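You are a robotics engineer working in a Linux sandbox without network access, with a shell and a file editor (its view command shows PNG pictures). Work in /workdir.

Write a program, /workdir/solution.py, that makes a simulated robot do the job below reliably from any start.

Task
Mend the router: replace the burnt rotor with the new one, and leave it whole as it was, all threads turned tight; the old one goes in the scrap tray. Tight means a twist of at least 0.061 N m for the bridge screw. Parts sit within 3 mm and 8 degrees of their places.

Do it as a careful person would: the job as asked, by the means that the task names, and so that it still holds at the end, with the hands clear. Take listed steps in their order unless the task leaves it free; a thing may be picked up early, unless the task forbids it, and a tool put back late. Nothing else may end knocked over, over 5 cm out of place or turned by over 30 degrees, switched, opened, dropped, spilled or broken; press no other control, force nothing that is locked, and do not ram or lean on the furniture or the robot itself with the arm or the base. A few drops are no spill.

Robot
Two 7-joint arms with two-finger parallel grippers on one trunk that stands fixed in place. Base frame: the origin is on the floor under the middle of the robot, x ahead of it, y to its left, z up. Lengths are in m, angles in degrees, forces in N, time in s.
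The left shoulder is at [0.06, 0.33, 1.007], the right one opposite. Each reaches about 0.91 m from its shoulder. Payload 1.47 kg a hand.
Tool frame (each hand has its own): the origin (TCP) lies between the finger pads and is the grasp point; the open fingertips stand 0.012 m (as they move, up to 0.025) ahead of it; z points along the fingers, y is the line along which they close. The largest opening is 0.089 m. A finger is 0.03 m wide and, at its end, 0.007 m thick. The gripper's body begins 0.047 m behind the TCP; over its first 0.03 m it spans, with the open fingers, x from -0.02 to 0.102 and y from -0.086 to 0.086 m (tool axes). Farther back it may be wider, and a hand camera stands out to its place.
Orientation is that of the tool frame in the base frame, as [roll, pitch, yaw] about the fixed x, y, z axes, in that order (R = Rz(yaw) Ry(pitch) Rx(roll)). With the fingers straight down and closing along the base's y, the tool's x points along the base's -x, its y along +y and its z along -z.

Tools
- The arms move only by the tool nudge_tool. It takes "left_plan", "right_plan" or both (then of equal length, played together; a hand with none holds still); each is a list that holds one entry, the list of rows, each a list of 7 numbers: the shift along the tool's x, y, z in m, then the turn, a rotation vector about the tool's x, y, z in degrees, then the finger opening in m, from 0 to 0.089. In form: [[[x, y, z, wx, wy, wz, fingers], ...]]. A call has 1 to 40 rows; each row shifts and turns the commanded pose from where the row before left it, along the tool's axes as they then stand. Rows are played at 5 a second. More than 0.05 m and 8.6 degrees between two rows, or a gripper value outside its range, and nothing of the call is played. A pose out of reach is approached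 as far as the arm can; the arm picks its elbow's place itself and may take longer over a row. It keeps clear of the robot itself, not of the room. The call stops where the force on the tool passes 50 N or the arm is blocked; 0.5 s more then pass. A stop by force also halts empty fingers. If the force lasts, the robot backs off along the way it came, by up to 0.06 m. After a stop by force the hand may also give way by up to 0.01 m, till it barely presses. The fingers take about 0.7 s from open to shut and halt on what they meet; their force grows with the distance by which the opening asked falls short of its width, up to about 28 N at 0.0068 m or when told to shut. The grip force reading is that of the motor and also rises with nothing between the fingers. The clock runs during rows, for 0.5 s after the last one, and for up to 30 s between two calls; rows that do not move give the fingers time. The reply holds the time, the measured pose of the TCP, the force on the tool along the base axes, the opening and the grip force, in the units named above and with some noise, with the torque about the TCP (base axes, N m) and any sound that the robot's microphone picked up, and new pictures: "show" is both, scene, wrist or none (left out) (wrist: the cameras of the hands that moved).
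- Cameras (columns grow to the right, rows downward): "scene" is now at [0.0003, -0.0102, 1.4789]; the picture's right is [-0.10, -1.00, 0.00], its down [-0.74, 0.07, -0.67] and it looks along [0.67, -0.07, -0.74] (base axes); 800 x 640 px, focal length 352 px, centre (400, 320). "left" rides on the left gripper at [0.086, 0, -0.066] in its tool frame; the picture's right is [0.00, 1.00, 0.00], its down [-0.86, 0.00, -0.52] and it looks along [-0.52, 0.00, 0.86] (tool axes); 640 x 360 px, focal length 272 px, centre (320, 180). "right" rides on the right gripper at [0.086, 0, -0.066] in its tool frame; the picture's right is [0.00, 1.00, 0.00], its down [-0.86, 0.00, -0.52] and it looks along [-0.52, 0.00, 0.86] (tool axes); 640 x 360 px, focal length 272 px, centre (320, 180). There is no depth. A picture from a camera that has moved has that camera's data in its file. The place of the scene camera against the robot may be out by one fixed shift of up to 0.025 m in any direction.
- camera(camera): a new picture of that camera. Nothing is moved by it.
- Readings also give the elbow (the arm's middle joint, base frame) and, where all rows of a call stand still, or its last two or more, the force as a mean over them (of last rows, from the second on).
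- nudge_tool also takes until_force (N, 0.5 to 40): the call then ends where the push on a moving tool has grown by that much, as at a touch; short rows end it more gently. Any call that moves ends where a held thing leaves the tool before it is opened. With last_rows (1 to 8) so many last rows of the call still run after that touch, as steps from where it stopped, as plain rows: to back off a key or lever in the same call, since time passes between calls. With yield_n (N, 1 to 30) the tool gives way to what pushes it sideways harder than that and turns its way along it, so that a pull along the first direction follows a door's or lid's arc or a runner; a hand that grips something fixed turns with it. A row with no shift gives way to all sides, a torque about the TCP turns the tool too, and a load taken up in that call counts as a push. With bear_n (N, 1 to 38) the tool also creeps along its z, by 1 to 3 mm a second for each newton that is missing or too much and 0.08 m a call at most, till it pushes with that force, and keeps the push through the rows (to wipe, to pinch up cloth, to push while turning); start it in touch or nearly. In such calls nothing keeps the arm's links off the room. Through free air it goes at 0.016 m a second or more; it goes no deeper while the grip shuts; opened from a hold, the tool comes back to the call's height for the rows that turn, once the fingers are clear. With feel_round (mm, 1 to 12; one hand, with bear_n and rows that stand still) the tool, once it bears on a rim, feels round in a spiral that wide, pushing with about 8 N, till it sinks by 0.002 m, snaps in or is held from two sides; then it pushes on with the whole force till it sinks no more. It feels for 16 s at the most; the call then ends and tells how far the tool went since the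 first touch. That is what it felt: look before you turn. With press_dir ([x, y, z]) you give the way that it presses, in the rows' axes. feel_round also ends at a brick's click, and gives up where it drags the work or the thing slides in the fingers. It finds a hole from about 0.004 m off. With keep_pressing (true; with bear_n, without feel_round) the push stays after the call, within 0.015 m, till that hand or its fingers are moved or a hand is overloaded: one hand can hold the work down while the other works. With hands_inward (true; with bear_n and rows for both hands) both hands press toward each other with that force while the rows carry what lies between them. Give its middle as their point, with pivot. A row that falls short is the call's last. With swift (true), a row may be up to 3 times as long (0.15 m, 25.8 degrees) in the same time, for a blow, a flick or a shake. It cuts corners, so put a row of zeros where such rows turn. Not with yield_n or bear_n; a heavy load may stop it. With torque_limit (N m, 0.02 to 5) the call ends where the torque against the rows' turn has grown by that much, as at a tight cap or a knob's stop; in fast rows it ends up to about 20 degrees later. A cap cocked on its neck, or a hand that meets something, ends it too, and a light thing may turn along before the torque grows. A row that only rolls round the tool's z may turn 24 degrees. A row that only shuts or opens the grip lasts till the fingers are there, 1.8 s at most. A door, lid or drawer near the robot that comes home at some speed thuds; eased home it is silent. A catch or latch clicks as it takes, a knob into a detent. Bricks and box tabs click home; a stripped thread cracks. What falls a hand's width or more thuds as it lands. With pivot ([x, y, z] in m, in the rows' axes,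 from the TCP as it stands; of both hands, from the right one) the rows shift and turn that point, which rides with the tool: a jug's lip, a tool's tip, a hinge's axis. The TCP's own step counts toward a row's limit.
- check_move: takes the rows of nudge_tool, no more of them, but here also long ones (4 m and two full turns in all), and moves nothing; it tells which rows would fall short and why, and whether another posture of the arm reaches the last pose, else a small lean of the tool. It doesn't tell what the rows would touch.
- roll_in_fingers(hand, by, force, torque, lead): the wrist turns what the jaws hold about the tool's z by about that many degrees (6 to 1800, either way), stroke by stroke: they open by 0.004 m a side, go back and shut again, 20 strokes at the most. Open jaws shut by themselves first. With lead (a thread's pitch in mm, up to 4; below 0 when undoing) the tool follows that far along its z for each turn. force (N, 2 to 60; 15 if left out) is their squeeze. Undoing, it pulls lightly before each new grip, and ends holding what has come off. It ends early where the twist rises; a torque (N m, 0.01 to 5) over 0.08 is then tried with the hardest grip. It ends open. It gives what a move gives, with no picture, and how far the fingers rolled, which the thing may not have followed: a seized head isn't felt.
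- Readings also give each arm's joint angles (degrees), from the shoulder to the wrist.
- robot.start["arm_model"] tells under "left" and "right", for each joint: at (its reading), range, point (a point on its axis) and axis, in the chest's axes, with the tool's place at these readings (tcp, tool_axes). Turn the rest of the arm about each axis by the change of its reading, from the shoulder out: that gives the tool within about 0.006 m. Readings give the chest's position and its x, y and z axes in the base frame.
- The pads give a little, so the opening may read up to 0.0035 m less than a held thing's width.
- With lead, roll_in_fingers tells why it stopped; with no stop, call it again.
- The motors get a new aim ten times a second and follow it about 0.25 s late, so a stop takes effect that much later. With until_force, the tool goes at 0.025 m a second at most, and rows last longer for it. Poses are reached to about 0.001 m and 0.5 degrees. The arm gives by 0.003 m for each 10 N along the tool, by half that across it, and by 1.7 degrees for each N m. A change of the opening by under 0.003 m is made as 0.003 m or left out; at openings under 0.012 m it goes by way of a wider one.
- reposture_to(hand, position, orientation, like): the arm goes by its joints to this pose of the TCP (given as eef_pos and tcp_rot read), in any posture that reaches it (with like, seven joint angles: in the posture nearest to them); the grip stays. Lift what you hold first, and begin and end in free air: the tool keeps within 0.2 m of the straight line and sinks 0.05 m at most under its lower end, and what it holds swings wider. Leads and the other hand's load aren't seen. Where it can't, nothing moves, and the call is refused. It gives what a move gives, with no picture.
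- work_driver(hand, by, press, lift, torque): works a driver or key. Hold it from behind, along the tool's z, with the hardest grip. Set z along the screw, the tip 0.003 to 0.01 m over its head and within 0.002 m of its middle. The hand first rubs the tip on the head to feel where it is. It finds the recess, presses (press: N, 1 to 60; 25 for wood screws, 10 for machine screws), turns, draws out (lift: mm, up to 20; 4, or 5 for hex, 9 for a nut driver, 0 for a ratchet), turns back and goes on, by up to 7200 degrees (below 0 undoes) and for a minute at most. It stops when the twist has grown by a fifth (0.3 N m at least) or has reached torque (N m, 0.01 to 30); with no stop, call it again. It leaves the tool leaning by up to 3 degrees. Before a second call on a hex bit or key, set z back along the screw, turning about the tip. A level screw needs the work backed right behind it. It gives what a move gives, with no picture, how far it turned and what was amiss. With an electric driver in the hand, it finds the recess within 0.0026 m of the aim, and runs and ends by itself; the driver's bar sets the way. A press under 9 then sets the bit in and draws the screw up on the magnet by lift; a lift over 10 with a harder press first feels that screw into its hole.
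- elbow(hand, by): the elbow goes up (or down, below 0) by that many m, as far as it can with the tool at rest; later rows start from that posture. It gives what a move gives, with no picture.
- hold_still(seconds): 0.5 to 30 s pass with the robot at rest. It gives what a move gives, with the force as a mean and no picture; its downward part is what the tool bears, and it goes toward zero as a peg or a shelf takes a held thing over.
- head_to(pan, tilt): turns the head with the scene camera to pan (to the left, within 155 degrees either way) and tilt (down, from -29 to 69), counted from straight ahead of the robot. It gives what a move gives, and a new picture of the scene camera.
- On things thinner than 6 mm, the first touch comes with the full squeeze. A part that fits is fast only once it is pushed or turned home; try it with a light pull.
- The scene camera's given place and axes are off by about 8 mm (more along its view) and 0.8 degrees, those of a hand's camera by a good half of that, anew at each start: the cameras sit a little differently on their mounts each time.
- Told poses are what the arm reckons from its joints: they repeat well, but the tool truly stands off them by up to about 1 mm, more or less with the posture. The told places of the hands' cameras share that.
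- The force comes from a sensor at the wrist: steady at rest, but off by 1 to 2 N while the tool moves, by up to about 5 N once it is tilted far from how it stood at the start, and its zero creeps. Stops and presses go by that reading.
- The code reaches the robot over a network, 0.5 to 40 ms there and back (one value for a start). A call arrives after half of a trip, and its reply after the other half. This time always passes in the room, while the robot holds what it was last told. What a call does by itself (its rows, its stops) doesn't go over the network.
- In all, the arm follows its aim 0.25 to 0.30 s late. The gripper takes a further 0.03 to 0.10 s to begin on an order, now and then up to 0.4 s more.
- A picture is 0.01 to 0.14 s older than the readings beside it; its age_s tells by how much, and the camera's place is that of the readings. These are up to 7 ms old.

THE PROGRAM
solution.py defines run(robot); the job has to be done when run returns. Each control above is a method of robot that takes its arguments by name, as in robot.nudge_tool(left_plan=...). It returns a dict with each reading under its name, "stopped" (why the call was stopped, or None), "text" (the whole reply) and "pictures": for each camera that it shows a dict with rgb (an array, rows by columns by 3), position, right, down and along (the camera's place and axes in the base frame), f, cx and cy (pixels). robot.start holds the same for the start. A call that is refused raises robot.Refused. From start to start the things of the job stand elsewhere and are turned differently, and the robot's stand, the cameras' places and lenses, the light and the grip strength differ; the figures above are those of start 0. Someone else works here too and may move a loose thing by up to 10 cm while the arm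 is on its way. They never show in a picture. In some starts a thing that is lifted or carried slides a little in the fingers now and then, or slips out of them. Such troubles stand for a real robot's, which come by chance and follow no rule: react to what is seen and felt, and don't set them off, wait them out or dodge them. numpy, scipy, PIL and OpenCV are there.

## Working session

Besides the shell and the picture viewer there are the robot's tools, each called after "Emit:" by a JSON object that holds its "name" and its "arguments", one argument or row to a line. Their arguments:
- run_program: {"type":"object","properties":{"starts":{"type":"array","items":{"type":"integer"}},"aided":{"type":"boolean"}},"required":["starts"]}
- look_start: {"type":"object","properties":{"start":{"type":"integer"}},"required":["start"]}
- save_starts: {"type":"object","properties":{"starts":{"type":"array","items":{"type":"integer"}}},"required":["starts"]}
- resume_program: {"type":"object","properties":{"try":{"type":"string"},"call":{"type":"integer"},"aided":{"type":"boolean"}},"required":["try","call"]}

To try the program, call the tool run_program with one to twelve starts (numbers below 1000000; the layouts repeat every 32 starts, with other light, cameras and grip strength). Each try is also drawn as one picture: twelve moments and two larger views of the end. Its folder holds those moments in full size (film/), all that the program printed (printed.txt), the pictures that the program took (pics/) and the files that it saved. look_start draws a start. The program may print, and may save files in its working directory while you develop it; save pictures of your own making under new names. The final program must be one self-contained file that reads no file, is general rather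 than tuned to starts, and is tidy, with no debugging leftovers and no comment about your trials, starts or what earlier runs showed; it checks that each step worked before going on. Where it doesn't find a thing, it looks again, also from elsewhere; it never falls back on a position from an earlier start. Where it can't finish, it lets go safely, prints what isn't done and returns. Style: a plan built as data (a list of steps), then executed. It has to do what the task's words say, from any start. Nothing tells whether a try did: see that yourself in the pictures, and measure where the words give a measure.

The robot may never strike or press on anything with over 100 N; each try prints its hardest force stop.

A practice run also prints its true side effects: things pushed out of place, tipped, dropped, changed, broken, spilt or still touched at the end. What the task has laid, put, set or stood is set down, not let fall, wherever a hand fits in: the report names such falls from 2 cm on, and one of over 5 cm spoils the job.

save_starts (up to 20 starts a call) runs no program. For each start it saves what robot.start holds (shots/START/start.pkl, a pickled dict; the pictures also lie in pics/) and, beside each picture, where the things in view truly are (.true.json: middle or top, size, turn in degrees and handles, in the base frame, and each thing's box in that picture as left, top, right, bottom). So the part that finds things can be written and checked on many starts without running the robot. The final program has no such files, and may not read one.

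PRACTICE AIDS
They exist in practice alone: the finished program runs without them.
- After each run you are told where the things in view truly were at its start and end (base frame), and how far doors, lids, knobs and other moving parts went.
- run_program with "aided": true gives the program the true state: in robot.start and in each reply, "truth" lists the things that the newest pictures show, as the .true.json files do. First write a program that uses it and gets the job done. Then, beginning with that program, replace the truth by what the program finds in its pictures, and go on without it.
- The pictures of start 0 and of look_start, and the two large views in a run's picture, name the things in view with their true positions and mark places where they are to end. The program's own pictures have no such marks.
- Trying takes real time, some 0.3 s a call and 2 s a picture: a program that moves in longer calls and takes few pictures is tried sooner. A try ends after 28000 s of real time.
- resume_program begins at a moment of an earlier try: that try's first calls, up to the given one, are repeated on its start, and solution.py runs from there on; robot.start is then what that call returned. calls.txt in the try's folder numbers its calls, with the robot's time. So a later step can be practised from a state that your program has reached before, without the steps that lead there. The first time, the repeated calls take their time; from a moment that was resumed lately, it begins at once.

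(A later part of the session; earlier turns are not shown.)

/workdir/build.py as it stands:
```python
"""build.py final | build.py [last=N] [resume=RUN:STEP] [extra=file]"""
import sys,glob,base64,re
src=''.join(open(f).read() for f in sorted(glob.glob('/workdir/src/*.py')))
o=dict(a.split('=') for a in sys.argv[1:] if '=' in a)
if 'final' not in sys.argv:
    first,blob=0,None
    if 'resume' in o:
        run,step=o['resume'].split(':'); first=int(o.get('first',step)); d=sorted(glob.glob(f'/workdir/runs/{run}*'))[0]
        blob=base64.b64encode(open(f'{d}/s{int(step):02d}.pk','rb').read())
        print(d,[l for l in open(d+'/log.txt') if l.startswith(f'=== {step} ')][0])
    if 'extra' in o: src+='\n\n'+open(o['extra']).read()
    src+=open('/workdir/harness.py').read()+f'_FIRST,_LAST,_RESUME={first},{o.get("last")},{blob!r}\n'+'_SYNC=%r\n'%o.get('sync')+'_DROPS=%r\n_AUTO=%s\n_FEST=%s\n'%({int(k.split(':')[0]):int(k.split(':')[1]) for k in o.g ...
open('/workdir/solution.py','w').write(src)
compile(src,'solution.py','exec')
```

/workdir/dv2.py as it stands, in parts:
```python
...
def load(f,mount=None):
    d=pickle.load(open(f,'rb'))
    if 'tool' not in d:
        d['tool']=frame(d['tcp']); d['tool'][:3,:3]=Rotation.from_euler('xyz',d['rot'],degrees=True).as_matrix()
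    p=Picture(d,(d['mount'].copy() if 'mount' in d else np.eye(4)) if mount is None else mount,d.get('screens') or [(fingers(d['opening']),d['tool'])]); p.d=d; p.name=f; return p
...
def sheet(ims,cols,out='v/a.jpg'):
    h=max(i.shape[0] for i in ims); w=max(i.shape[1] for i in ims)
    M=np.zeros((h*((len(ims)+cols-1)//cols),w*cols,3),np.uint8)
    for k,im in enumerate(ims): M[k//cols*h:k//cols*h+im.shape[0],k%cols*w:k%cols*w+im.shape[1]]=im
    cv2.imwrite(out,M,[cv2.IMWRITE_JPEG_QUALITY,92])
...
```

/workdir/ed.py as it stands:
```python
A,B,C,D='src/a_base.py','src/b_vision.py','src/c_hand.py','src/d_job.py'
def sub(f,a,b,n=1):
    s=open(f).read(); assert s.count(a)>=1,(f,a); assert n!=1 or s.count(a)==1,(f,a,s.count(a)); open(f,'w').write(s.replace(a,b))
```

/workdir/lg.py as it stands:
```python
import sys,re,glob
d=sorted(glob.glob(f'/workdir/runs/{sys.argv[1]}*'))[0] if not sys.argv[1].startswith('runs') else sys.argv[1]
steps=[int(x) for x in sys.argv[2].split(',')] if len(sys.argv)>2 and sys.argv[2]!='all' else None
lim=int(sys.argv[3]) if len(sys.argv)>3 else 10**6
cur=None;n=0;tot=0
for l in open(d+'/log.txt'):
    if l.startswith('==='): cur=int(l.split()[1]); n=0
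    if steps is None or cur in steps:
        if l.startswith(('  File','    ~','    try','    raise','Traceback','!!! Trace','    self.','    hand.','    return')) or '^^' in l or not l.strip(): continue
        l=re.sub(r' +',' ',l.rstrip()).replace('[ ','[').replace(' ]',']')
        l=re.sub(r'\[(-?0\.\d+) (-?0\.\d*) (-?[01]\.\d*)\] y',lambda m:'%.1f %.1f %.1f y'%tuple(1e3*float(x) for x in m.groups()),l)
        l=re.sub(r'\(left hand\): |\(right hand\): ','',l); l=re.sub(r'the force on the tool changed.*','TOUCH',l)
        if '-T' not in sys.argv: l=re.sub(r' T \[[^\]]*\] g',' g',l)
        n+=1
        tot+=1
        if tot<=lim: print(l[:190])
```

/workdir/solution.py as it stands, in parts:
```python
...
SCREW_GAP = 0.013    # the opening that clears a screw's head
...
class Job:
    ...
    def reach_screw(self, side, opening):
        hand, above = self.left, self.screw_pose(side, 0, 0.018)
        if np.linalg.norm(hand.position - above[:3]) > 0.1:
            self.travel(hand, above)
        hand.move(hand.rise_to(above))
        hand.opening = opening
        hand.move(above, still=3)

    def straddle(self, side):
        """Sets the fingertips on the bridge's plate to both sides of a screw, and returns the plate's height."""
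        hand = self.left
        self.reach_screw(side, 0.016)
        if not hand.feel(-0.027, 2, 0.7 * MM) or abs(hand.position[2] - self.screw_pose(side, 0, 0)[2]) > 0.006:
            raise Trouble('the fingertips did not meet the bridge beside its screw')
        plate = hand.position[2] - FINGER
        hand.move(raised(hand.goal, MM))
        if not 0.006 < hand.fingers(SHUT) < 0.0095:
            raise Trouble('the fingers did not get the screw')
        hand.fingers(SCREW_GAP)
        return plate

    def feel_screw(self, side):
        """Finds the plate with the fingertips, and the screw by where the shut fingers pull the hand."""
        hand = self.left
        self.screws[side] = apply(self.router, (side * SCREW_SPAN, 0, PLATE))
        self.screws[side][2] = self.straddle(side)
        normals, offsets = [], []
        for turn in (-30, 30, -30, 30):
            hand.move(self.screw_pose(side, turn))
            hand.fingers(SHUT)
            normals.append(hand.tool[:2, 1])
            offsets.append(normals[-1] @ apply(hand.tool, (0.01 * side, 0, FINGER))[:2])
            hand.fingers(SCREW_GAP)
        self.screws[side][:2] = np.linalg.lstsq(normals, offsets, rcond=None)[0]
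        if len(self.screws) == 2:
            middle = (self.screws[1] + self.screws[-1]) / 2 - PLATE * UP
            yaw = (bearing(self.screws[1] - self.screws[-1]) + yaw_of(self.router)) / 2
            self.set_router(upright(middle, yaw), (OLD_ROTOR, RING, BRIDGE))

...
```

Emit:
{"name": "resume_program", "arguments": {
  "try": "056_start134",
  "call": 190,
  "aided": true
}}

```text
start 134: the program ran to its end; ended at 1174 s after 179 calls; force stops 0; side effects: none; picture: runs/058_start134/film.png
truly, at the start (base frame, m): new rotor middle [0.582, 0.232, 0.8], turned -122.0 degrees; router cap middle [0.649, -0.006, 0.856], turned -81.0 degrees; scrap tray inside top [0.51, -0.213, 0.744], turned -72.0 degrees; scrap tray middle [0.51, -0.213, 0.754], turned -72.0 degrees
truly, at the end (base frame, m): router cap middle [0.649, -0.006, 0.856], turned -81.0 degrees; burnt rotor middle [0.511, -0.209, 0.762], turned 18.0 degrees; scrap tray inside top [0.51, -0.213, 0.744], turned -72.0 degrees
! 15 t755 the fingers did not get the screw
The router is mended.
end: t 1174.4 calls 369 pictures 6
```

```bash
cd /workdir && python lg.py 058_start134 12,13 40 | cut -c1-130; python lg.py 058_start134 15 30 | cut -c1-140
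```

```text
=== 12 settle the first screw in its hole (call 190, t 0)
 191 564.9 reach_screw.move l n2 648.4 -6.6 926.4 y99 l-0 e [-0.2 0.2 0.1] F [-0.2 0.1 -0.1] g 0.0413
 192 566.5 reach_screw.move l n5 643.0 25.8 903.2 y99 l0 e [-0.5 0. 0.6] F [-0.2 0.2 0.1] g 0.0264
 193 567.5 settle_screw.move l n2 643.6 25.9 887.7 y99 l0 e [0.1 0.1 -0.4] F [-0.3 0.2 0.3] g 0.0264
 194 569.3 settle_screw.fingers l n4 643.5 25.9 887.8 y99 l0 e [0. 0.1 -0.3] F [-0.6 0.2 0.5] g 0.0079
 195 570.8 settle_screw.fingers l n4 643.5 25.9 887.8 y99 l0 e [0. 0.1 -0.3] F [-0.2 0.2 0.2] g 0.0221
 196 572.4 settle_screw.move l n5 648.8 25.3 888.0 y69 l0 e [0.2 0.1 -0.1] F [-0.2 0.1 -0.3] g 0.0221
 197 574.0 settle_screw.fingers l n4 648.6 25.3 888.0 y69 l0 e [-0. 0.1 -0.1] F [-1. 0.3 -0.2] g 0.0079
 198 575.6 settle_screw.fingers l n4 648.6 25.3 888.0 y69 l0 e [-0. 0.1 -0.1] F [-0.3 0.1 -0.1] g 0.0221
 199 578.0 settle_screw.move l n9 638.3 23.7 888.1 y129 l0 e [-0.5 0. 0.] F [-0.1 0.2 -0.1] g 0.0221
 200 579.5 settle_screw.fingers l n4 638.5 23.8 888.1 y129 l0 e [-0.3 0.1 0.] F [0.7 0.4 0.] g 0.0079
 201 581.1 settle_screw.fingers l n4 638.5 23.7 888.1 y129 l0 e [-0.3 0. 0.] F [0. 0.1 -0.1] g 0.0221
 202 582.1 reach_screw.move l n2 639.1 23.6 902.4 y129 l0 e [0.3 -0.1 -0.2] F [0.1 0.3 -0.4] g 0.0221
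 203 584.1 reach_screw.move l n7 643.4 26.4 903.2 y99 l0 e [-0.1 0.6 0.6] F [0. 0.3 -0.2] g 0.0
 204 588.0 head_gap.feel l n23 643.5 25.4 893.6 y99 l0 e [0. -0.4 7.] F [-0.3 0.3 0.5] g 0.0 17 TOUCH
 GAP 4.30
=== 13 settle the second screw in its hole (call 204, t 588)
 205 589.0 reach_screw.move l n2 643.7 26.3 902.2 y99 l0 e [0.2 0.5 -0.4] F [-0.2 0.3 -0.2] g 0.0
 206 590.5 reach_screw.move l n5 653.4 -39.5 902.5 y99 l0 e [-0.3 -0.1 -0.1] F [-0.1 0.2 0.] g 0.0259
 207 591.5 settle_screw.move l n2 653.7 -39.3 888.0 y99 l0 e [0. 0.1 -0.1] F [0. 0.4 -0.4] g 0.0259
 208 593.1 settle_screw.fingers l n4 653.7 -39.5 888.2 y99 l0 e [0. -0.1 0.1] F [-0.2 0.2 -0.2] g 0.0084
 T new rotor [(0.649, -0.006, 0.81, -121.0, 1)]
 T bearing bridge [(0.648, -0.006, 0.858, -81.0, 0)]
 T bridge screw [(0.645, 0.017, 0.859, 143.0, 0), (0.652, -0.028, 0.861, 158.0, 4)]
 209 594.7 settle_screw.fingers l n4 653.8 -39.4 888.2 y99 l0 e [0.1 -0. 0.1] F [-0.1 0.3 -0.1] g 0.0221
 T bridge screw [(0.645, 0.017, 0.859, 143.0, 0), (0.652, -0.029, 0.859, 158.0, 0)]
 210 596.3 settle_screw.move l n5 648.3 -39.3 888.7 y69 l0 e [-0.2 -0.5 0.6] F [0.2 0.3 -0.2] g 0.0221
 211 597.8 settle_screw.fingers l n4 648.5 -38.3 887.3 y69 l0 e [-0. 0.5 -0.8] F [0.2 2.1 0.] g 0.0079
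 T bridge screw [(0.645, 0.017, 0.859, 143.0, 0), (0.652, -0.029, 0.859, 159.0, 0)]
 212 599.4 settle_screw.fingers l n4 648.6 -38.7 888.1 y69 l0 e [0.1 0.1 0.] F [0. 0.3 0.] g 0.0221
 213 601.8 settle_screw.move l n9 658.8 -36.9 888.3 y129 l0 e [0.4 0.4 0.2] F [-0.1 0.6 0.] g 0.0221
 214 603.6 settle_screw.fingers l n4 658.4 -37.1 888.1 y129 l0 e [0. 0.2 0.] F [0.1 0.6 0.2] g 0.0079
 215 605.1 settle_screw.fingers l n4 658.4 -37.1 888.1 y129 l0 e [0. 0.2 0.] F [-0.1 0.3 0.] g 0.0221
 216 606.1 reach_screw.move l n2 658.1 -37.2 902.6 y129 l0 e [-0.3 0.1 -0.] F [-0.1 0.2 0.] g 0.0221
 217 608.1 reach_screw.move l n7 653.2 -39.4 902.3 y99 l0 e [-0.5 -0. -0.3] F [0.1 0.2 -0.1] g 0.0
 218 611.7 head_gap.feel l n23 653.2 -39.3 893.6 y99 l0 e [-0.5 0.1 7.] F [-0.2 0.3 0.5] g 0.0 15 TOUCH
 GAP 4.30
=== 15 run the second screw in (call 239, t 743)
 240 743.8 reach_screw.move l n2 643.7 26.1 902.5 y99 l0 e [0.2 0.3 -0.1] F [-0.2 0.3 -0.1] g 0.0
 241 745.4 reach_screw.move l n5 653.5 -39.5 902.7 y99 l0 e [-0.2 -0.1 0.1] F [-0.2 0.2 -0.1] g 0.0161
 242 752.2 straddle.feel l n39 654.0 -40.0 883.5 y99 l0 e [0.3 -0.6 7.9] F [0.9 0.2 0.4] g 0.0173 32 TOUCH
 243 754.0 straddle.move l n2 654.0 -40.0 883.6 y99 l0 e [0.3 -0.6 -0.9] F [-0.2 0.6 -2.3] g 0.0173
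 244 755.4 straddle.fingers l n4 654.1 -39.9 883.8 y99 l0 e [0.4 -0.5 -0.7] F [-1. 1.1 -3.4] g 0.0173
!!! Trouble('the fingers did not get the screw')
 245 757.8 let_go.fingers l n4 653.7 -39.6 884.7 y99 l0 e [0. -0.2 0.2] F [0. 0.2 0.] g 0.0252
 246 760.3 back_off.feel l n10 653.6 -39.7 924.5 y99 l0 e [-0.1 -0.3 0.] F [0. 0.3 -0.3] g 0.0252
 247 765.7 gather.move l n24 379.8 150.7 1079.1 y0 l0 e [-0.2 0.7 -0.9] F [-0.1 0.5 -0.4] g 0.0252 J[52 -23 -18 120 -7 82 -144]
 248 766.5 reposture l [0.38 0.1504 1.0805] J [49 -23 -16 120 -6 82 -145] E [0.03 0.39 1.3]
=== 15 run the second screw in (call 248, t 766)
 249 771.9 travel.move l n24 652.8 -40.4 925.6 y99 l0 e [-0.9 -1. -0.4] F [-0.2 0.5 -0.1] g 0.0252 J[37 60 -17 34 15 88 -53]
 250 772.9 reach_screw.move l n2 652.7 -40.3 925.6 y99 l0 e [-1. -0.9 -0.4] F [-0.2 0.5 -0.1] g 0.0252
 251 774.3 reach_screw.move l n4 653.0 -39.9 902.2 y99 l0 e [-0.7 -0.5 -0.4] F [-0.2 0.4 -0.3] g 0.0161
 252 780.8 straddle.feel l n39 654.4 -39.9 883.6 y99 l0 e [0.7 -0.5 8.] F [1.3 0.1 0.2] g 0.0173 30 TOUCH
 253 782.3 straddle.move l n2 653.0 -40.2 884.6 y99 l0 e [-0.7 -0.8 0.] F [0.5 0.6 0.1] g 0.0163
 254 783.9 straddle.fingers l n4 653.8 -39.9 885.1 y99 l0 e [0.1 -0.5 0.5] F [2.6 0.6 0.8] g 0.0079
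 T bearing bridge [(0.648, -0.005, 0.858, -81.0, 0)]
 T bridge screw [(0.645, 0.017, 0.854, 112.0, 0), (0.652, -0.029, 0.859, 159.0, 0)]
 255 785.5 straddle.fingers l n4 653.0 -40.3 884.9 y99 l0 e [-0.7 -0.9 0.3] F [-0.3 0.6 -0.1] g 0.0132
 256 787.0 twirl.move l n5 658.0 -38.0 885.0 y129 l0 e [-0.4 -0.7 0.1] F [-0.1 0.5 0.1] g 0.0132
 257 797.2 run_screw_in.twirl l n40 657.7 -38.4 884.6 y129 l0 e [-0.7 -1.1 -0.3] F [-0.3 0.5 -0.4] g 0.0127
 T bridge screw [(0.645, 0.017, 0.854, 112.0, 0), (0.652, -0.029, 0.859, -80.0, 0)]
 258 807.4 run_screw_in.twirl l n40 657.5 -38.5 884.7 y129 l0 e [-0.9 -1.2 -0.2] F [-0.3 0.4 0.2] g 0.0127
 T bridge screw [(0.645, 0.017, 0.854, 113.0, 0), (0.652, -0.029, 0.858, 40.0, 0)]
 259 818.0 run_screw_in.twirl l n40 657.7 -38.1 884.7 y129 l0 e [-0.7 -0.8 -0.2] F [0. 0.4 -0.1] g 0.0127
 T bridge screw [(0.645, 0.017, 0.854, 113.0, 0), (0.652, -0.029, 0.858, 160.0, 0)]
 260 828.2 run_screw_in.twirl l n40 657.5 -38.1 884.9 y129 l0 e [-0.9 -0.8 0.] F [-0.1 0.5 -0.5] g 0.0127
 T bridge screw [(0.645, 0.017, 0.854, 113.0, 0), (0.652, -0.029, 0.857, -80.0, 0)]
```

```bash
cd /workdir && python - <<'E'
from ed import *
sub(D,"    def straddle(self, side):\n","    def straddle(self, side, opening=SCREW_GAP):\n")
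sub(D,"        self.reach_screw(side, 0.016)\n","        self.reach_screw(side, opening)\n")
sub(D,'''        self.screws[side][2] = self.straddle(side)
        normals''','''        self.screws[side][2] = self.straddle(side, 0.016)
        normals''')
E
awk 'length>120{print FILENAME": "FNR}' src/*.py; python build.py final && cp solution.py old/final_059.py && wc -l solution.py && grep -n "truth\|open(\|pickle\|_log" solution.py
```

```text
1537 solution.py
```

Emit:
{"name": "run_program", "arguments": {
  "starts": [200,201,202,203,204,205,206,207,208,209,210,211]
}}

```text
start 200: the program ran to its end; ended at 1126 s after 369 calls; force stops 0; side effects: none; picture: runs/059_start200/film.png
truly, at the start (base frame, m): new rotor middle [0.658, 0.302, 0.8], turned 69.0 degrees; router cap middle [0.549, 0.094, 0.856], turned -81.0 degrees; scrap tray inside top [0.499, -0.195, 0.744], turned -76.0 degrees; hex screwdriver middle [0.632, -0.116, 0.808], turned -81.0 degrees; scrap tray middle [0.499, -0.195, 0.754], turned -76.0 degrees
truly, at the end (base frame, m): router cap middle [0.549, 0.094, 0.856], turned -81.0 degrees; burnt rotor middle [0.502, -0.191, 0.761], turned 16.0 degrees; scrap tray inside top [0.499, -0.195, 0.744], turned -76.0 degrees
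The router is mended.

start 201: the program ran to its end; ended at 2048 s after 727 calls; force stops 0; side effects: none; picture: runs/059_start201/film.png
truly, at the start (base frame, m): new rotor middle [0.574, 0.037, 0.8], turned -125.0 degrees; router cap middle [0.649, 0.044, 0.856], turned -81.0 degrees; scrap tray inside top [0.592, -0.279, 0.744], turned -53.0 degrees
truly, at the end (base frame, m): router cap middle [0.649, 0.044, 0.856], turned -169.0 degrees; burnt rotor middle [0.592, -0.274, 0.761], turned 37.0 degrees; scrap tray inside top [0.592, -0.279, 0.744], turned -53.0 degrees
The router is mended.

start 202: the program ran to its end; ended at 1112 s after 350 calls; force stops 0; side effects: none; picture: runs/059_start202/film.png
truly, at the start (base frame, m): new rotor middle [0.453, 0.293, 0.8], turned -13.0 degrees; router cap middle [0.549, 0.044, 0.856], turned -81.0 degrees; scrap tray inside top [0.467, -0.169, 0.744], turned -70.0 degrees; hex screwdriver middle [0.632, -0.165, 0.808], turned -81.0 degrees; scrap tray middle [0.467, -0.169, 0.754], turned -70.0 degrees
truly, at the end (base frame, m): router cap middle [0.549, 0.044, 0.856], turned -81.0 degrees; burnt rotor middle [0.464, -0.165, 0.761], turned -161.0 degrees; scrap tray inside top [0.468, -0.169, 0.744], turned -70.0 degrees
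The router is mended.

start 203: the program ran to its end; ended at 1113 s after 357 calls; force stops 0; side effects: none; picture: runs/059_start203/film.png
truly, at the start (base frame, m): new rotor middle [0.555, -0.053, 0.8], turned 173.0 degrees; router cap middle [0.649, -0.006, 0.856], turned -81.0 degrees; scrap tray inside top [0.622, -0.332, 0.744], turned -90.0 degrees
truly, at the end (base frame, m): router cap middle [0.649, -0.006, 0.857], turned -81.0 degrees; burnt rotor middle [0.618, -0.328, 0.761], turned -161.0 degrees; scrap tray inside top [0.622, -0.332, 0.744], turned -90.0 degrees
The router is mended.

start 204: the program ran to its end; ended at 1113 s after 346 calls; force stops 0; side effects: none; picture: runs/059_start204/film.png
truly, at the start (base frame, m): new rotor middle [0.767, 0.285, 0.8], turned -62.0 degrees; router cap middle [0.649, 0.094, 0.856], turned -81.0 degrees; scrap tray inside top [0.592, -0.216, 0.744], turned -54.0 degrees; scrap tray middle [0.592, -0.216, 0.754], turned -54.0 degrees; hex screwdriver middle [0.732, -0.116, 0.808], turned -81.0 degrees
truly, at the end (base frame, m): router cap middle [0.649, 0.094, 0.856], turned -82.0 degrees; burnt rotor middle [0.59, -0.216, 0.761], turned -144.0 degrees; scrap tray inside top [0.592, -0.216, 0.744], turned -54.0 degrees
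The router is mended.

start 205: the program ran to its end; ended at 1114 s after 348 calls; force stops 0; side effects: none; picture: runs/059_start205/film.png
truly, at the start (base frame, m): new rotor middle [0.553, 0.067, 0.8], turned -163.0 degrees; router cap middle [0.649, -0.006, 0.856], turned -81.0 degrees; scrap tray inside top [0.571, -0.226, 0.744], turned -108.0 degrees; scrap tray middle [0.571, -0.226, 0.754], turned -108.0 degrees
truly, at the end (base frame, m): router cap middle [0.649, -0.006, 0.857], turned -81.0 degrees; burnt rotor middle [0.576, -0.221, 0.761], turned -12.0 degrees; scrap tray inside top [0.571, -0.226, 0.744], turned -108.0 degrees
The router is mended.

start 206: the program ran to its end; ended at 1119 s after 356 calls; force stops 0; side effects: none; picture: runs/059_start206/film.png
truly, at the start (base frame, m): new rotor middle [0.622, 0.23, 0.8], turned 4.0 degrees; router cap middle [0.599, 0.144, 0.856], turned -81.0 degrees; scrap tray inside top [0.515, -0.031, 0.744], turned -48.0 degrees
truly, at the end (base frame, m): router cap middle [0.599, 0.144, 0.857], turned -79.0 degrees; burnt rotor middle [0.511, -0.031, 0.761], turned -138.0 degrees; scrap tray inside top [0.515, -0.031, 0.744], turned -48.0 degrees
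The router is mended.

start 207: the program ran to its end; ended at 576 s after 175 calls; force stops 0; side effects: none; picture: runs/059_start207/film.png
truly, at the start (base frame, m): new rotor middle [0.48, 0.246, 0.8], turned 160.0 degrees; router cap middle [0.549, 0.094, 0.856], turned -81.0 degrees; scrap tray inside top [0.463, -0.138, 0.744], turned -50.0 degrees; hex screwdriver middle [0.632, -0.115, 0.808], turned -81.0 degrees; scrap tray middle [0.463, -0.138, 0.754], turned -50.0 degrees
truly, at the end (base frame, m): new rotor middle [0.48, 0.246, 0.8], turned 160.0 degrees; router cap middle [0.549, 0.094, 0.856], turned -81.0 degrees; scrap tray inside top [0.463, -0.138, 0.744], turned -50.0 degrees
Could not find the router and the things round it: the scrap tray is not to be seen.
Not done: find the router and the things round it; set the cap aside; find the first screw; undo the first screw; find the second screw; undo the second screw; set the bridge aside; set the brush ring aside; lay the burnt rotor in the scrap tray; put the new rotor in; put the brush ring on; put the bridge on; settle the first screw in its hole; settle the second screw in its hole; run the first screw in; run the second screw in; tighten the first screw; tighten the second screw; put the driver back; put the cap on; press the cap home; take the hands away

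start 208: the program ran to its end; ended at 1105 s after 350 calls; force stops 0; side effects: none; picture: runs/059_start208/film.png
truly, at the start (base frame, m): new rotor middle [0.775, 0.088, 0.8], turned -48.0 degrees; router cap middle [0.649, 0.044, 0.856], turned -81.0 degrees; scrap tray inside top [0.549, -0.183, 0.744], turned -72.0 degrees; scrap tray middle [0.549, -0.183, 0.754], turned -72.0 degrees; hex screwdriver middle [0.732, -0.166, 0.808], turned -81.0 degrees
truly, at the end (base frame, m): router cap middle [0.649, 0.044, 0.857], turned -81.0 degrees; burnt rotor middle [0.551, -0.175, 0.761], turned 18.0 degrees; scrap tray inside top [0.549, -0.183, 0.744], turned -72.0 degrees
The router is mended.

start 209: the program ran to its end; ended at 1097 s after 343 calls; force stops 0; side effects: none; picture: runs/059_start209/film.png
truly, at the start (base frame, m): new rotor middle [0.679, -0.031, 0.8], turned 107.0 degrees; router cap middle [0.649, 0.044, 0.856], turned -81.0 degrees; scrap tray inside top [0.586, -0.282, 0.744], turned -101.0 degrees; scrap tray middle [0.586, -0.282, 0.754], turned -101.0 degrees
truly, at the end (base frame, m): router cap middle [0.649, 0.044, 0.856], turned -81.0 degrees; burnt rotor middle [0.585, -0.275, 0.761], turned 175.0 degrees; scrap tray inside top [0.586, -0.282, 0.744], turned -101.0 degrees
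The router is mended.

start 210: the program ran to its end; ended at 1509 s after 538 calls; force stops 0; side effects: none; picture: runs/059_start210/film.png
truly, at the start (base frame, m): new rotor middle [0.537, 0.064, 0.8], turned 91.0 degrees; router cap middle [0.599, -0.006, 0.856], turned -81.0 degrees; scrap tray inside top [0.486, -0.323, 0.744], turned -75.0 degrees; scrap tray middle [0.486, -0.323, 0.754], turned -75.0 degrees
truly, at the end (base frame, m): router cap middle [0.599, -0.006, 0.856], turned -81.0 degrees; burnt rotor middle [0.489, -0.315, 0.761], turned 16.0 degrees; scrap tray inside top [0.486, -0.323, 0.744], turned -75.0 degrees; scrap tray middle [0.486, -0.323, 0.754], turned -75.0 degrees
The router is mended.

start 211: the program ran to its end; ended at 1664 s after 512 calls; force stops 0; side effects: none; picture: runs/059_start211/film.png
truly, at the start (base frame, m): new rotor middle [0.74, 0.065, 0.8], turned 47.0 degrees; router cap middle [0.649, 0.044, 0.856], turned -81.0 degrees; scrap tray inside top [0.583, -0.256, 0.744], turned -84.0 degrees
truly, at the end (base frame, m): router cap middle [0.649, 0.044, 0.856], turned -81.0 degrees; burnt rotor middle [0.582, -0.249, 0.762], turned -175.0 degrees; scrap tray inside top [0.583, -0.256, 0.744], turned -84.0 degrees
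The router is mended.
```

```bash
cd /workdir && ls runs/059_start207 runs/059_start207/pics | head -30; cat src/b_vision.py; cat dv2.py
```

```text
runs/059_start207:
calls.txt
film
film.png
pics
printed.txt
solution.py

runs/059_start207/pics:
000_left.json
000_left.png
000_right.json
000_right.png
000_scene.json
000_scene.png
006_left.json
006_left.png
008_left.json
008_left.png
011_left.json
011_left.png
013_left.json
013_left.png
016_left.json
016_left.png
018_left.json
018_left.png
025_left.json
025_left.png
027_left.json
# ---------------------------------------------------------------- seeing

def hidden(shape, points, eye, skin=0.2):
    """Which points the shape hides from the eye, all in the shape's frame."""
    rays = eye - points + 1e-9
    out = np.zeros(len(points), bool)
    for corner, x, y, half_x, half_y, bottom, top in shape:
        if top > bottom:
            starts = points - (x, y, (bottom + top) / 2)
            half = np.array([half_x, half_y, (top - bottom) / 2]) - skin
            near, far = np.sort([(-half - starts) / rays, (half - starts) / rays], axis=0)
            near, far = np.maximum(near.max(1), 0), far.min(1)
            hit = near < far
            probes = starts[hit, :2] + np.linspace(near[hit], far[hit], 12)[..., None] * rays[hit, :2]
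            beyond = np.maximum(np.abs(probes) - (half_x - corner, half_y - corner), 0)
            out[hit] |= np.linalg.norm(beyond, axis=2).min(0) < corner - skin
    return out


def outline(shape, eye, gap=1.5):
    """Points and tangents of the shape's edges that the eye sees, in the shape's frame."""
    angles = (np.arange(65) + 0.5) * np.pi / 32
    normals = np.c_[np.cos(angles), np.sin(angles)]
    lines = []
    for corner, x, y, half_x, half_y, bottom, top in shape:
        rim = (x, y) + np.sign(normals) * (half_x - corner, half_y - corner) + corner * normals
        front = ((eye[:2] - rim) * normals).sum(1) > 0
        sides = ((rim[1:] + rim[:-1]) / 2)[front[1:] != front[:-1]]
        run = np.r_[0, np.linalg.norm(np.diff(rim, axis=0), axis=1).cumsum()]
        marks = np.linspace(0, run[-1], max(16, int(run[-1] / gap)))
        rim = np.c_[np.interp(marks, run, rim[:, 0]), np.interp(marks, run, rim[:, 1])]
        lines += [np.c_[rim, np.full(len(rim), z)] for z in {bottom, top}]
        lines += [np.linspace((*side, bottom), (*side, top), int((top - bottom) / gap) + 1) for side in sides]
    points = np.vstack([(line[1:] + line[:-1]) / 2 for line in lines])
    tangents = np.vstack([line[1:] - line[:-1] for line in lines])
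    seen = ~hidden(shape, points, eye)
    return points[seen], tangents[seen]


def sample(image, pixels):
    """The image's channels at the pixels; NaN outside it."""
    spots = pixels.reshape(-1, 2)[:, ::-1].T
    channels = [map_coordinates(image[..., c], spots, order=1, cval=np.nan) for c in range(image.shape[2])]
    return np.stack(channels, -1).reshape(*pixels.shape[:-1], image.shape[2])


class Picture:
    """A hand camera's picture. The mount is the camera's true frame in its told one, shared by its pictures."""

    def __init__(self, shot, mount, screens):
        self.rgb, self.mount, self.screens = shot['rgb'], mount, screens
        self.told = frame(shot['position'])
        self.told[:3, :3] = Rotation.from_matrix(np.array([shot['right'], shot['down'], shot['along']]).T).as_matrix()
        self.focal, self.middle = shot['f'], np.array([shot['cx'], shot['cy']]) - 0.5
        rgb = self.rgb.astype(np.float32)
        self.smooth = cv2.GaussianBlur(np.sqrt(rgb + 4), (0, 0), 0.7)
        dx, dy = (cv2.Sobel(cv2.GaussianBlur(self.smooth, (0, 0), 0.8), -1, *order) / 8 for order in ((1, 0), (0, 1)))
        xx, yy, xy = (dx * dx).sum(2), (dy * dy).sum(2), (dx * dy).sum(2)
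        self.grain = np.dstack([xx - yy, 2 * xy]) / (xx + yy + 0.06)[..., None]
        red, green, blue = cv2.split(np.log(cv2.GaussianBlur(rgb, (0, 0), 0.8) + 6))
        tint = np.dstack([red - green, blue - green, green])
        bench = (tint[..., 0] < -0.1) & (np.abs(tint[..., 1] + 0.15) < 0.25)
        self.tint = tint - (np.median(tint[bench], 0) if bench.any() else (-0.2, -0.15, 5))

    @property
    def eye(self):
        return origin(self.told @ self.mount)

    def project(self, points, mount=None):
        local = apply(inverse(self.told @ (self.mount if mount is None else mount)), points)
        return local[:, :2] / np.maximum(local[:, 2:], MM) * self.focal + self.middle

    def shows(self, points):
        """Which points lie in the picture and behind nothing that is known."""
        pixels = self.project(points)
        shown = ((pixels > 3) & (pixels < np.array(self.rgb.shape[1::-1]) - 4)).all(1)
        for shape, place in self.screens:
            local = inverse(place)
            shown[shown] = ~hidden(shape, apply(local, points[shown]) / MM, apply(local, self.eye) / MM)
        return shown

    def likeness(self, colour, points):
        """How well the points' pixels have the colour, from 0 to 1; NaN where they are not shown."""
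        middle, spread = COLOURS[colour]
        off = (((sample(self.tint, self.project(points)) - middle) / spread) ** 2).sum(1)
        return np.where(self.shows(points), np.exp(-off ** 2 / 8), np.nan)

    def contour(self, shape, place):
        """The shape's visible edge points (m, in its frame), with their pixels and normals."""
        points, tangents = outline(shape, apply(inverse(place), self.eye) / MM)
        shown = self.shows(apply(place, points * MM))
        points, tangents = points[shown] * MM, tangents[shown] * MM
        pixels = self.project(apply(place, points))
        along = self.project(apply(place, points + 0.1 * tangents)) - pixels
        return points, pixels, along[:, ::-1] * (1, -1) / (np.linalg.norm(along, axis=1, keepdims=True) + 1e-9)

    def best_shift(self, pixels, normals, reach):
        """The shift of a contour that lays it best on the picture's edges, and the support that it has there."""
        shifts = np.array(list(product(range(-reach, reach + 1), repeat=2)))
        stride = len(pixels) // 400 + 1
        spots = np.round(pixels[::stride]).astype(int) + shifts[:, None]
        spots = np.clip(spots, 0, np.array(self.rgb.shape[1::-1]) - 1)
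        nx, ny = normals[::stride].T
        votes = np.einsum('spc,pc->s', self.grain[spots[..., 1], spots[..., 0]], np.c_[nx * nx - ny * ny, 2 * nx * ny])
        return shifts[votes.argmax()], votes.max() * stride

    def nearest_edges(self, pixels, normals, reach):
        """For each contour pixel the edge next to it along its normal, and a weight for that edge's strength."""
        steps = np.arange(-reach - 1, reach + 1.1, 0.5)
        profile = sample(self.smooth, pixels[:, None] + steps[:, None] * normals[:, None])
        slope = np.nan_to_num(np.linalg.norm(profile[:, 2:] - profile[:, :-2], axis=2))
        steps, before, top, after = steps[2:-2], slope[:, :-2], slope[:, 1:-1], slope[:, 2:]
        peaks = np.where((top > before) & (top >= after), top, 0)
        best = np.arange(len(peaks)), (np.sqrt(peaks) * np.exp(-(steps / reach) ** 2)).argmax(1)
        offset = steps[best[1]] + 0.25 * (after - before)[best] / np.maximum((2 * top - before - after)[best], 1e-6)
        return pixels + np.clip(offset, -reach, reach)[:, None] * normals, np.clip(peaks[best] / 0.6 - 0.3, 0, 1)


def support(shape, place, pictures, reach=0):
    """The share of the shape's visible contour that lies on edges of the pictures."""
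    contours = [(picture, *picture.contour(shape, place)[1:]) for picture in pictures]
    found = sum(picture.best_shift(pixels, normals, reach)[1] for picture, pixels, normals in contours)
    return found / (sum(len(pixels) for _, pixels, _ in contours) + 30)


def fit(shape, place, pictures, slack, reach=8, about=SAME, mount_slack=(0,) * 6):
    """Lays a shape's contour on the pictures' edges and returns its frame.

    slack is how far it may be off along (mm) and round (degrees) the axes of the frame about, which rides with it.
    With mount_slack the camera's mount is put right, too.
    """
    slack = np.r_[slack, mount_slack]
    mount, first_mount = pictures[0].mount, pictures[0].mount.copy()
    free = np.eye(12)[slack > 0] * slack

    def frames(change):
        x = change @ free
        return moved(place, frame(x[:3] * MM, x[3:6]), about), first_mount @ frame(x[6:9] * MM, x[9:])

    def misses(change):
        laid, mounted = frames(change)
        return np.concatenate([((picture.project(apply(laid, points), mounted) - edges) * normals).sum(1) * weights
                               for picture, points, normals, edges, weights in matches])

    change = np.zeros(len(free))
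    for wide, narrow in ((reach, 4), (reach // 2, 3), (0, 3), (0, 2), (0, 2)):
        matches = []
        for picture in pictures:
            points, pixels, normals = picture.contour(shape, frames(change)[0])
            shift = picture.best_shift(pixels, normals, wide)[0]
            matches.append((picture, points, normals, *picture.nearest_edges(pixels + shift, normals, narrow)))
        miss = misses(change)
        slopes = np.array([(misses(change + 1e-3 * unit) - miss) / 1e-3 for unit in np.eye(len(free))]).T
        step = np.zeros(len(free))
        for scale in (wide + narrow, narrow, *[narrow / 5] * 5):
            weighted = slopes.T * 0.5 / (1 + ((miss + slopes @ step) / scale) ** 2)
            step = -np.linalg.solve(weighted @ slopes + np.eye(len(free)), weighted @ miss + change)
        change = change + step
        mount[:] = frames(change)[1]
    return frames(change)[0]


def best_of(shape, guesses, pictures, reach):
    return max(guesses, key=lambda place: support(shape, place, pictures, reach))


CELL = 0.004


def mark_points(height, spots):
    return np.array([(x, y, height) for x, y in spots]) * MM


def colour_map(colour, pictures, grid):
    """How well the pictures agree on a colour at each point of a grid."""
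    seen = np.array([picture.likeness(colour, grid.reshape(-1, 3)) for picture in pictures])
    return (np.nansum(seen, 0) / (np.isfinite(seen).sum(0) + 0.3)).reshape(grid.shape[:2])


def bench_grid(middle, half):
    ticks = np.arange(-half, half, CELL)
    return np.stack(np.meshgrid(ticks, ticks, [0.0], indexing='ij'), -1)[:, :, 0] + middle


def tinge(thing, place, pictures):
    """How well the pictures show a thing's own colours at a frame, from 0 to 1."""
    marks = [(colour, apply(place, mark_points(height, spots)))
             for colour, weight, height, spots in thing.marks if weight >= 1 and colour != 'bench']
    seen = np.array([likeness for mark in marks for picture in pictures for likeness in picture.likeness(*mark)])
    return np.nansum(seen) / (np.isfinite(seen).sum() + 2)


def colour_peaks(thing, pictures, grid, allowed, postures):
    """The frames on a grid at which a thing's marks have their colours best, as (score, frame, posture)."""
    layers, peaks, total = {}, [], sum(max(mark[1], 0) for mark in thing.marks)
    for posture in postures:
        for yaw in np.arange(0, 360 if abs(posture[2, 2]) < 0.999 else thing.period or 1, 7.5):
            stance, score = upright((0, 0, 0), yaw) @ posture, np.zeros(grid.shape[:2])
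            for colour, weight, height, spots in thing.marks:
                for i, j, level in np.round(apply(stance, mark_points(height, spots)) / CELL).astype(int):
                    if (colour, level) not in layers:
                        layers[colour, level] = colour_map(colour, pictures, grid + level * CELL * UP)
                    score += weight / total / len(spots) * np.roll(layers[colour, level], (-i, -j), (0, 1))
            cells = np.argwhere(allowed & (score == maximum_filter(score, 9)) & (score > 0.25))
            peaks += [(score[i, j], frame(grid[i, j]) @ stance, posture) for i, j in cells]
    return sorted(peaks, key=lambda peak: -peak[0])


def find(thing, pictures, middle, half, postures=(SAME,), earlier=()):
    """The frame of a thing that rests within half of middle, by its colours and then its edges; or None.

    With earlier pictures, it is looked for only over the bench, and what they show too is not taken for it.
    """
    grid, found = bench_grid(middle, half + 0.1), []
    allowed = np.abs(grid - middle).max(2) <= half
    if earlier:
        bench = (colour_map('bench', [*pictures, *earlier], grid) > 0.35).astype(np.uint8)
        allowed &= cv2.morphologyEx(bench, cv2.MORPH_CLOSE, np.ones((41, 41))) > 0
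    peaks = colour_peaks(thing, pictures, grid, allowed, postures)
    fresh = (peak for peak in peaks if peak[0] > 0.55 * peaks[0][0] and tinge(thing, peak[1], earlier) < 0.4)
    ranked = sorted(islice(fresh, 360), key=lambda peak: -peak[0] * support(thing.shape, peak[1], pictures, 8))
    for score, guess, posture in ranked[:10]:
        place = fit(thing.shape, guess, pictures, (10, 10, 0, 0, 0, 10), about=inverse(posture))
        edges = support(thing.shape, place, pictures, 4)
        if edges > 0.2 * thing.contrast and tinge(thing, place, pictures) > thing.vivid / 2:
            found.append((score * edges, place))
    return max(found, key=lambda entry: entry[0])[1] if found else None


def evidence(thing, place, pictures, earlier, router):
    """How well pictures bear out a frame; not at all if few show it, it dips into the bench or the sight is old."""
    underside = apply(place, outline(thing.shape, apply(inverse(place), origin(place) - UP) / MM)[0] * MM)
    views = sum(len(picture.contour(thing.shape, place)[0]) > 40 for picture in pictures)
    colour = tinge(thing, place, pictures)
    old = np.linalg.norm((thing.middle(place) - router)[:2]) > 0.06 and tinge(thing, place, earlier) > 0.6 * colour
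    if views < 2 or underside[:, 2].min() < router[2] - 0.006 or old:
        return 0.0
    return support(thing.shape, place, pictures, 1) / thing.contrast * min(colour / thing.vivid, 1)


import pickle,glob,sys,time
exec(open('/workdir/src/a_base.py').read()+open('/workdir/src/b_vision.py').read())
np.set_printoptions(precision=3, suppress=True, linewidth=170)
def fingers(opening):
    return [box(17, 14, -60, 27, 0, i*(opening/MM/2+13)) for i in BOTH]
def load(f,mount=None):
    d=pickle.load(open(f,'rb'))
    if 'tool' not in d:
        d['tool']=frame(d['tcp']); d['tool'][:3,:3]=Rotation.from_euler('xyz',d['rot'],degrees=True).as_matrix()
    p=Picture(d,(d['mount'].copy() if 'mount' in d else np.eye(4)) if mount is None else mount,d.get('screens') or [(fingers(d['opening']),d['tool'])]); p.d=d; p.name=f; return p
def draw(p,items,sc=3,half=(110,110),centre=None,gamma=0.8):
    c=p.project(apply(items[0][1],[[0,0,np.mean([s[5]+s[6] for s in items[0][0]])*0.5e-3]]))[0] if centre is None else np.array(centre)
    M=np.array([[sc,0,-(c[0]-half[0])*sc],[0,sc,-(c[1]-half[1])*sc]],float)
    im=cv2.warpAffine(p.rgb[...,::-1],M,(int(2*half[0]*sc),int(2*half[1]*sc)),flags=cv2.INTER_CUBIC); im=(255*(im/255.)**gamma).astype(np.uint8)
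    for shape,place in items:
        for u in p.contour(shape,place)[1]*sc+M[:,2]: cv2.circle(im,(int(round(u[0])),int(round(u[1]))),0 if sc<3 else 1,(255,0,255),-1)
    cv2.putText(im,p.name.replace('runs/',''),(3,12),0,0.4,(0,255,255),1)
    return im
def sheet(ims,cols,out='v/a.jpg'):
    h=max(i.shape[0] for i in ims); w=max(i.shape[1] for i in ims)
    M=np.zeros((h*((len(ims)+cols-1)//cols),w*cols,3),np.uint8)
    for k,im in enumerate(ims): M[k//cols*h:k//cols*h+im.shape[0],k%cols*w:k%cols*w+im.shape[1]]=im
    cv2.imwrite(out,M,[cv2.IMWRITE_JPEG_QUALITY,92])
def truth(ps,name):
    for p in ps if isinstance(ps,list) else [ps]:
        for t in p.d['truth'] or []:
            if t['name']==name: return np.array(t.get('centre',t.get('top')))
def sixdof(F): return np.r_[F[:3,3]*1e3,Rotation.from_matrix(F[:3,:3]).as_rotvec(degrees=True)]
def tilt_of(M): return np.degrees(np.arccos(np.clip(M[2,2],-1,1)))
```

View /workdir/runs/059_start207/film.png

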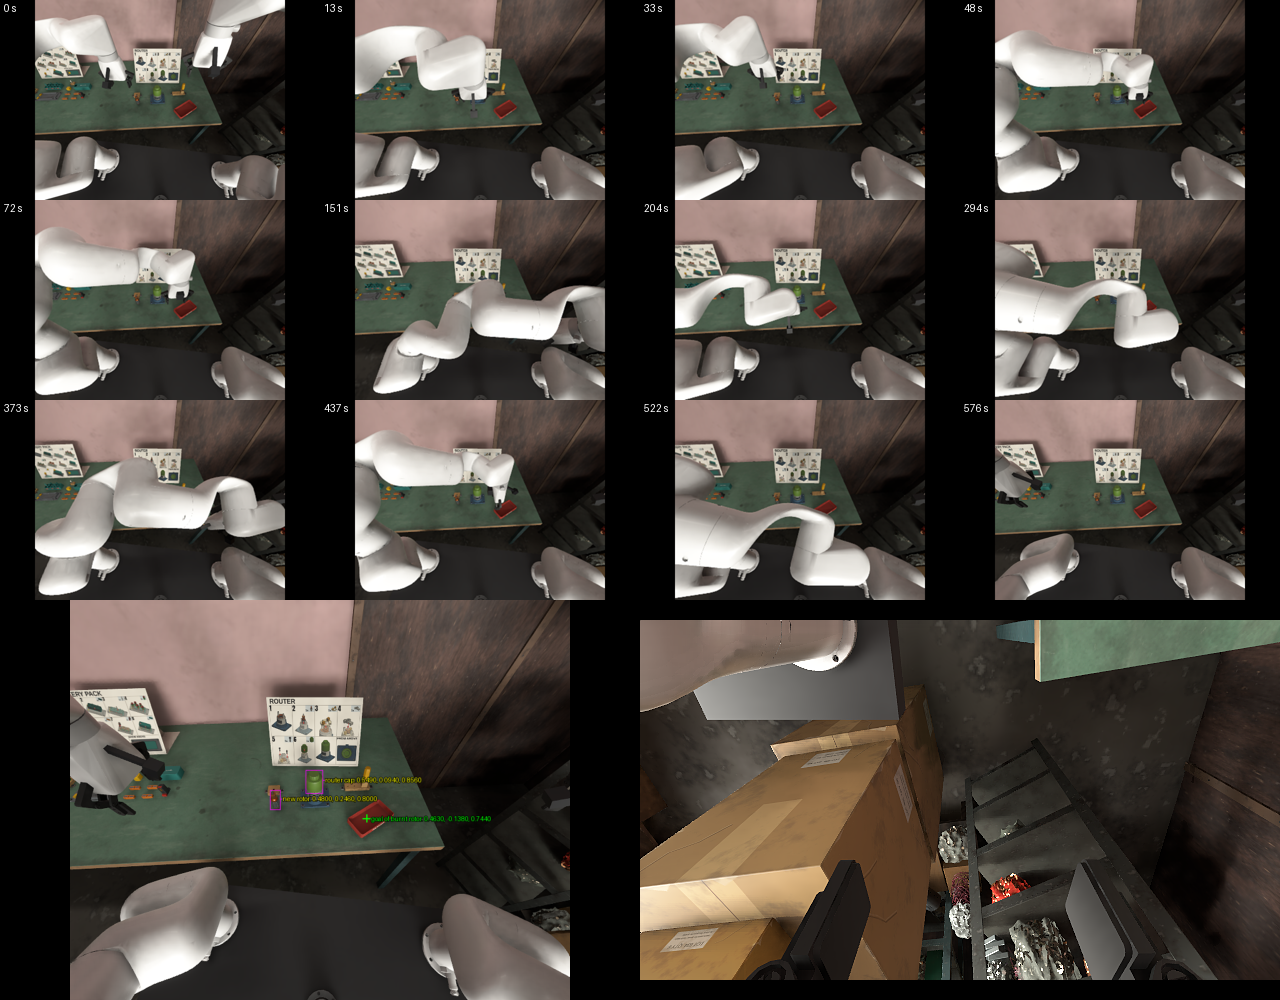

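```bash
cd /workdir && cat runs/059_start207/pics/006_left.json; head -20 runs/059_start207/calls.txt; cat > z2.py <<'E'
from dv2 import *
import json
from PIL import Image
def shots(run,n=None):
    out=[]
    for f in sorted(glob.glob(f'runs/{run}/pics/*_left.png'))[1:][:n]:
        j=json.load(open(f[:-3]+'json')); d=dict(j); d['rgb']=np.array(Image.open(f).convert('RGB'))
        out.append((f,d))
    return out
if __name__=='__main__':
    S=shots('059_start207',6)
    sheet([d['rgb'][...,::-1] for f,d in S],3)
E
python z2.py
```

```text
{"position": [0.3206, 0.2055, 1.1226], "right": [-0.1533, 0.9881, -0.0024], "down": [0.6861, 0.1083, 0.7193], "along": [0.7112, 0.1086, -0.6946], "f": 272.5, "cx": 320.0, "cy": 180.0, "age_s": 0.127}1 1.6 s nudge_tool
2 2.4 s reposture_to
3 4.6 s reposture_to
4 6.3 s nudge_tool
5 6.3 s camera
6 8.9 s nudge_tool
7 8.9 s camera
8 13.2 s nudge_tool
9 13.2 s camera
10 15.7 s nudge_tool
11 15.7 s camera
12 18.9 s nudge_tool
13 18.9 s camera
14 23.7 s nudge_tool
15 23.7 s camera
16 26.6 s nudge_tool
17 30.2 s nudge_tool
18 31.1 s reposture_to
19 33.0 s nudge_tool
20 33.0 s camera
```

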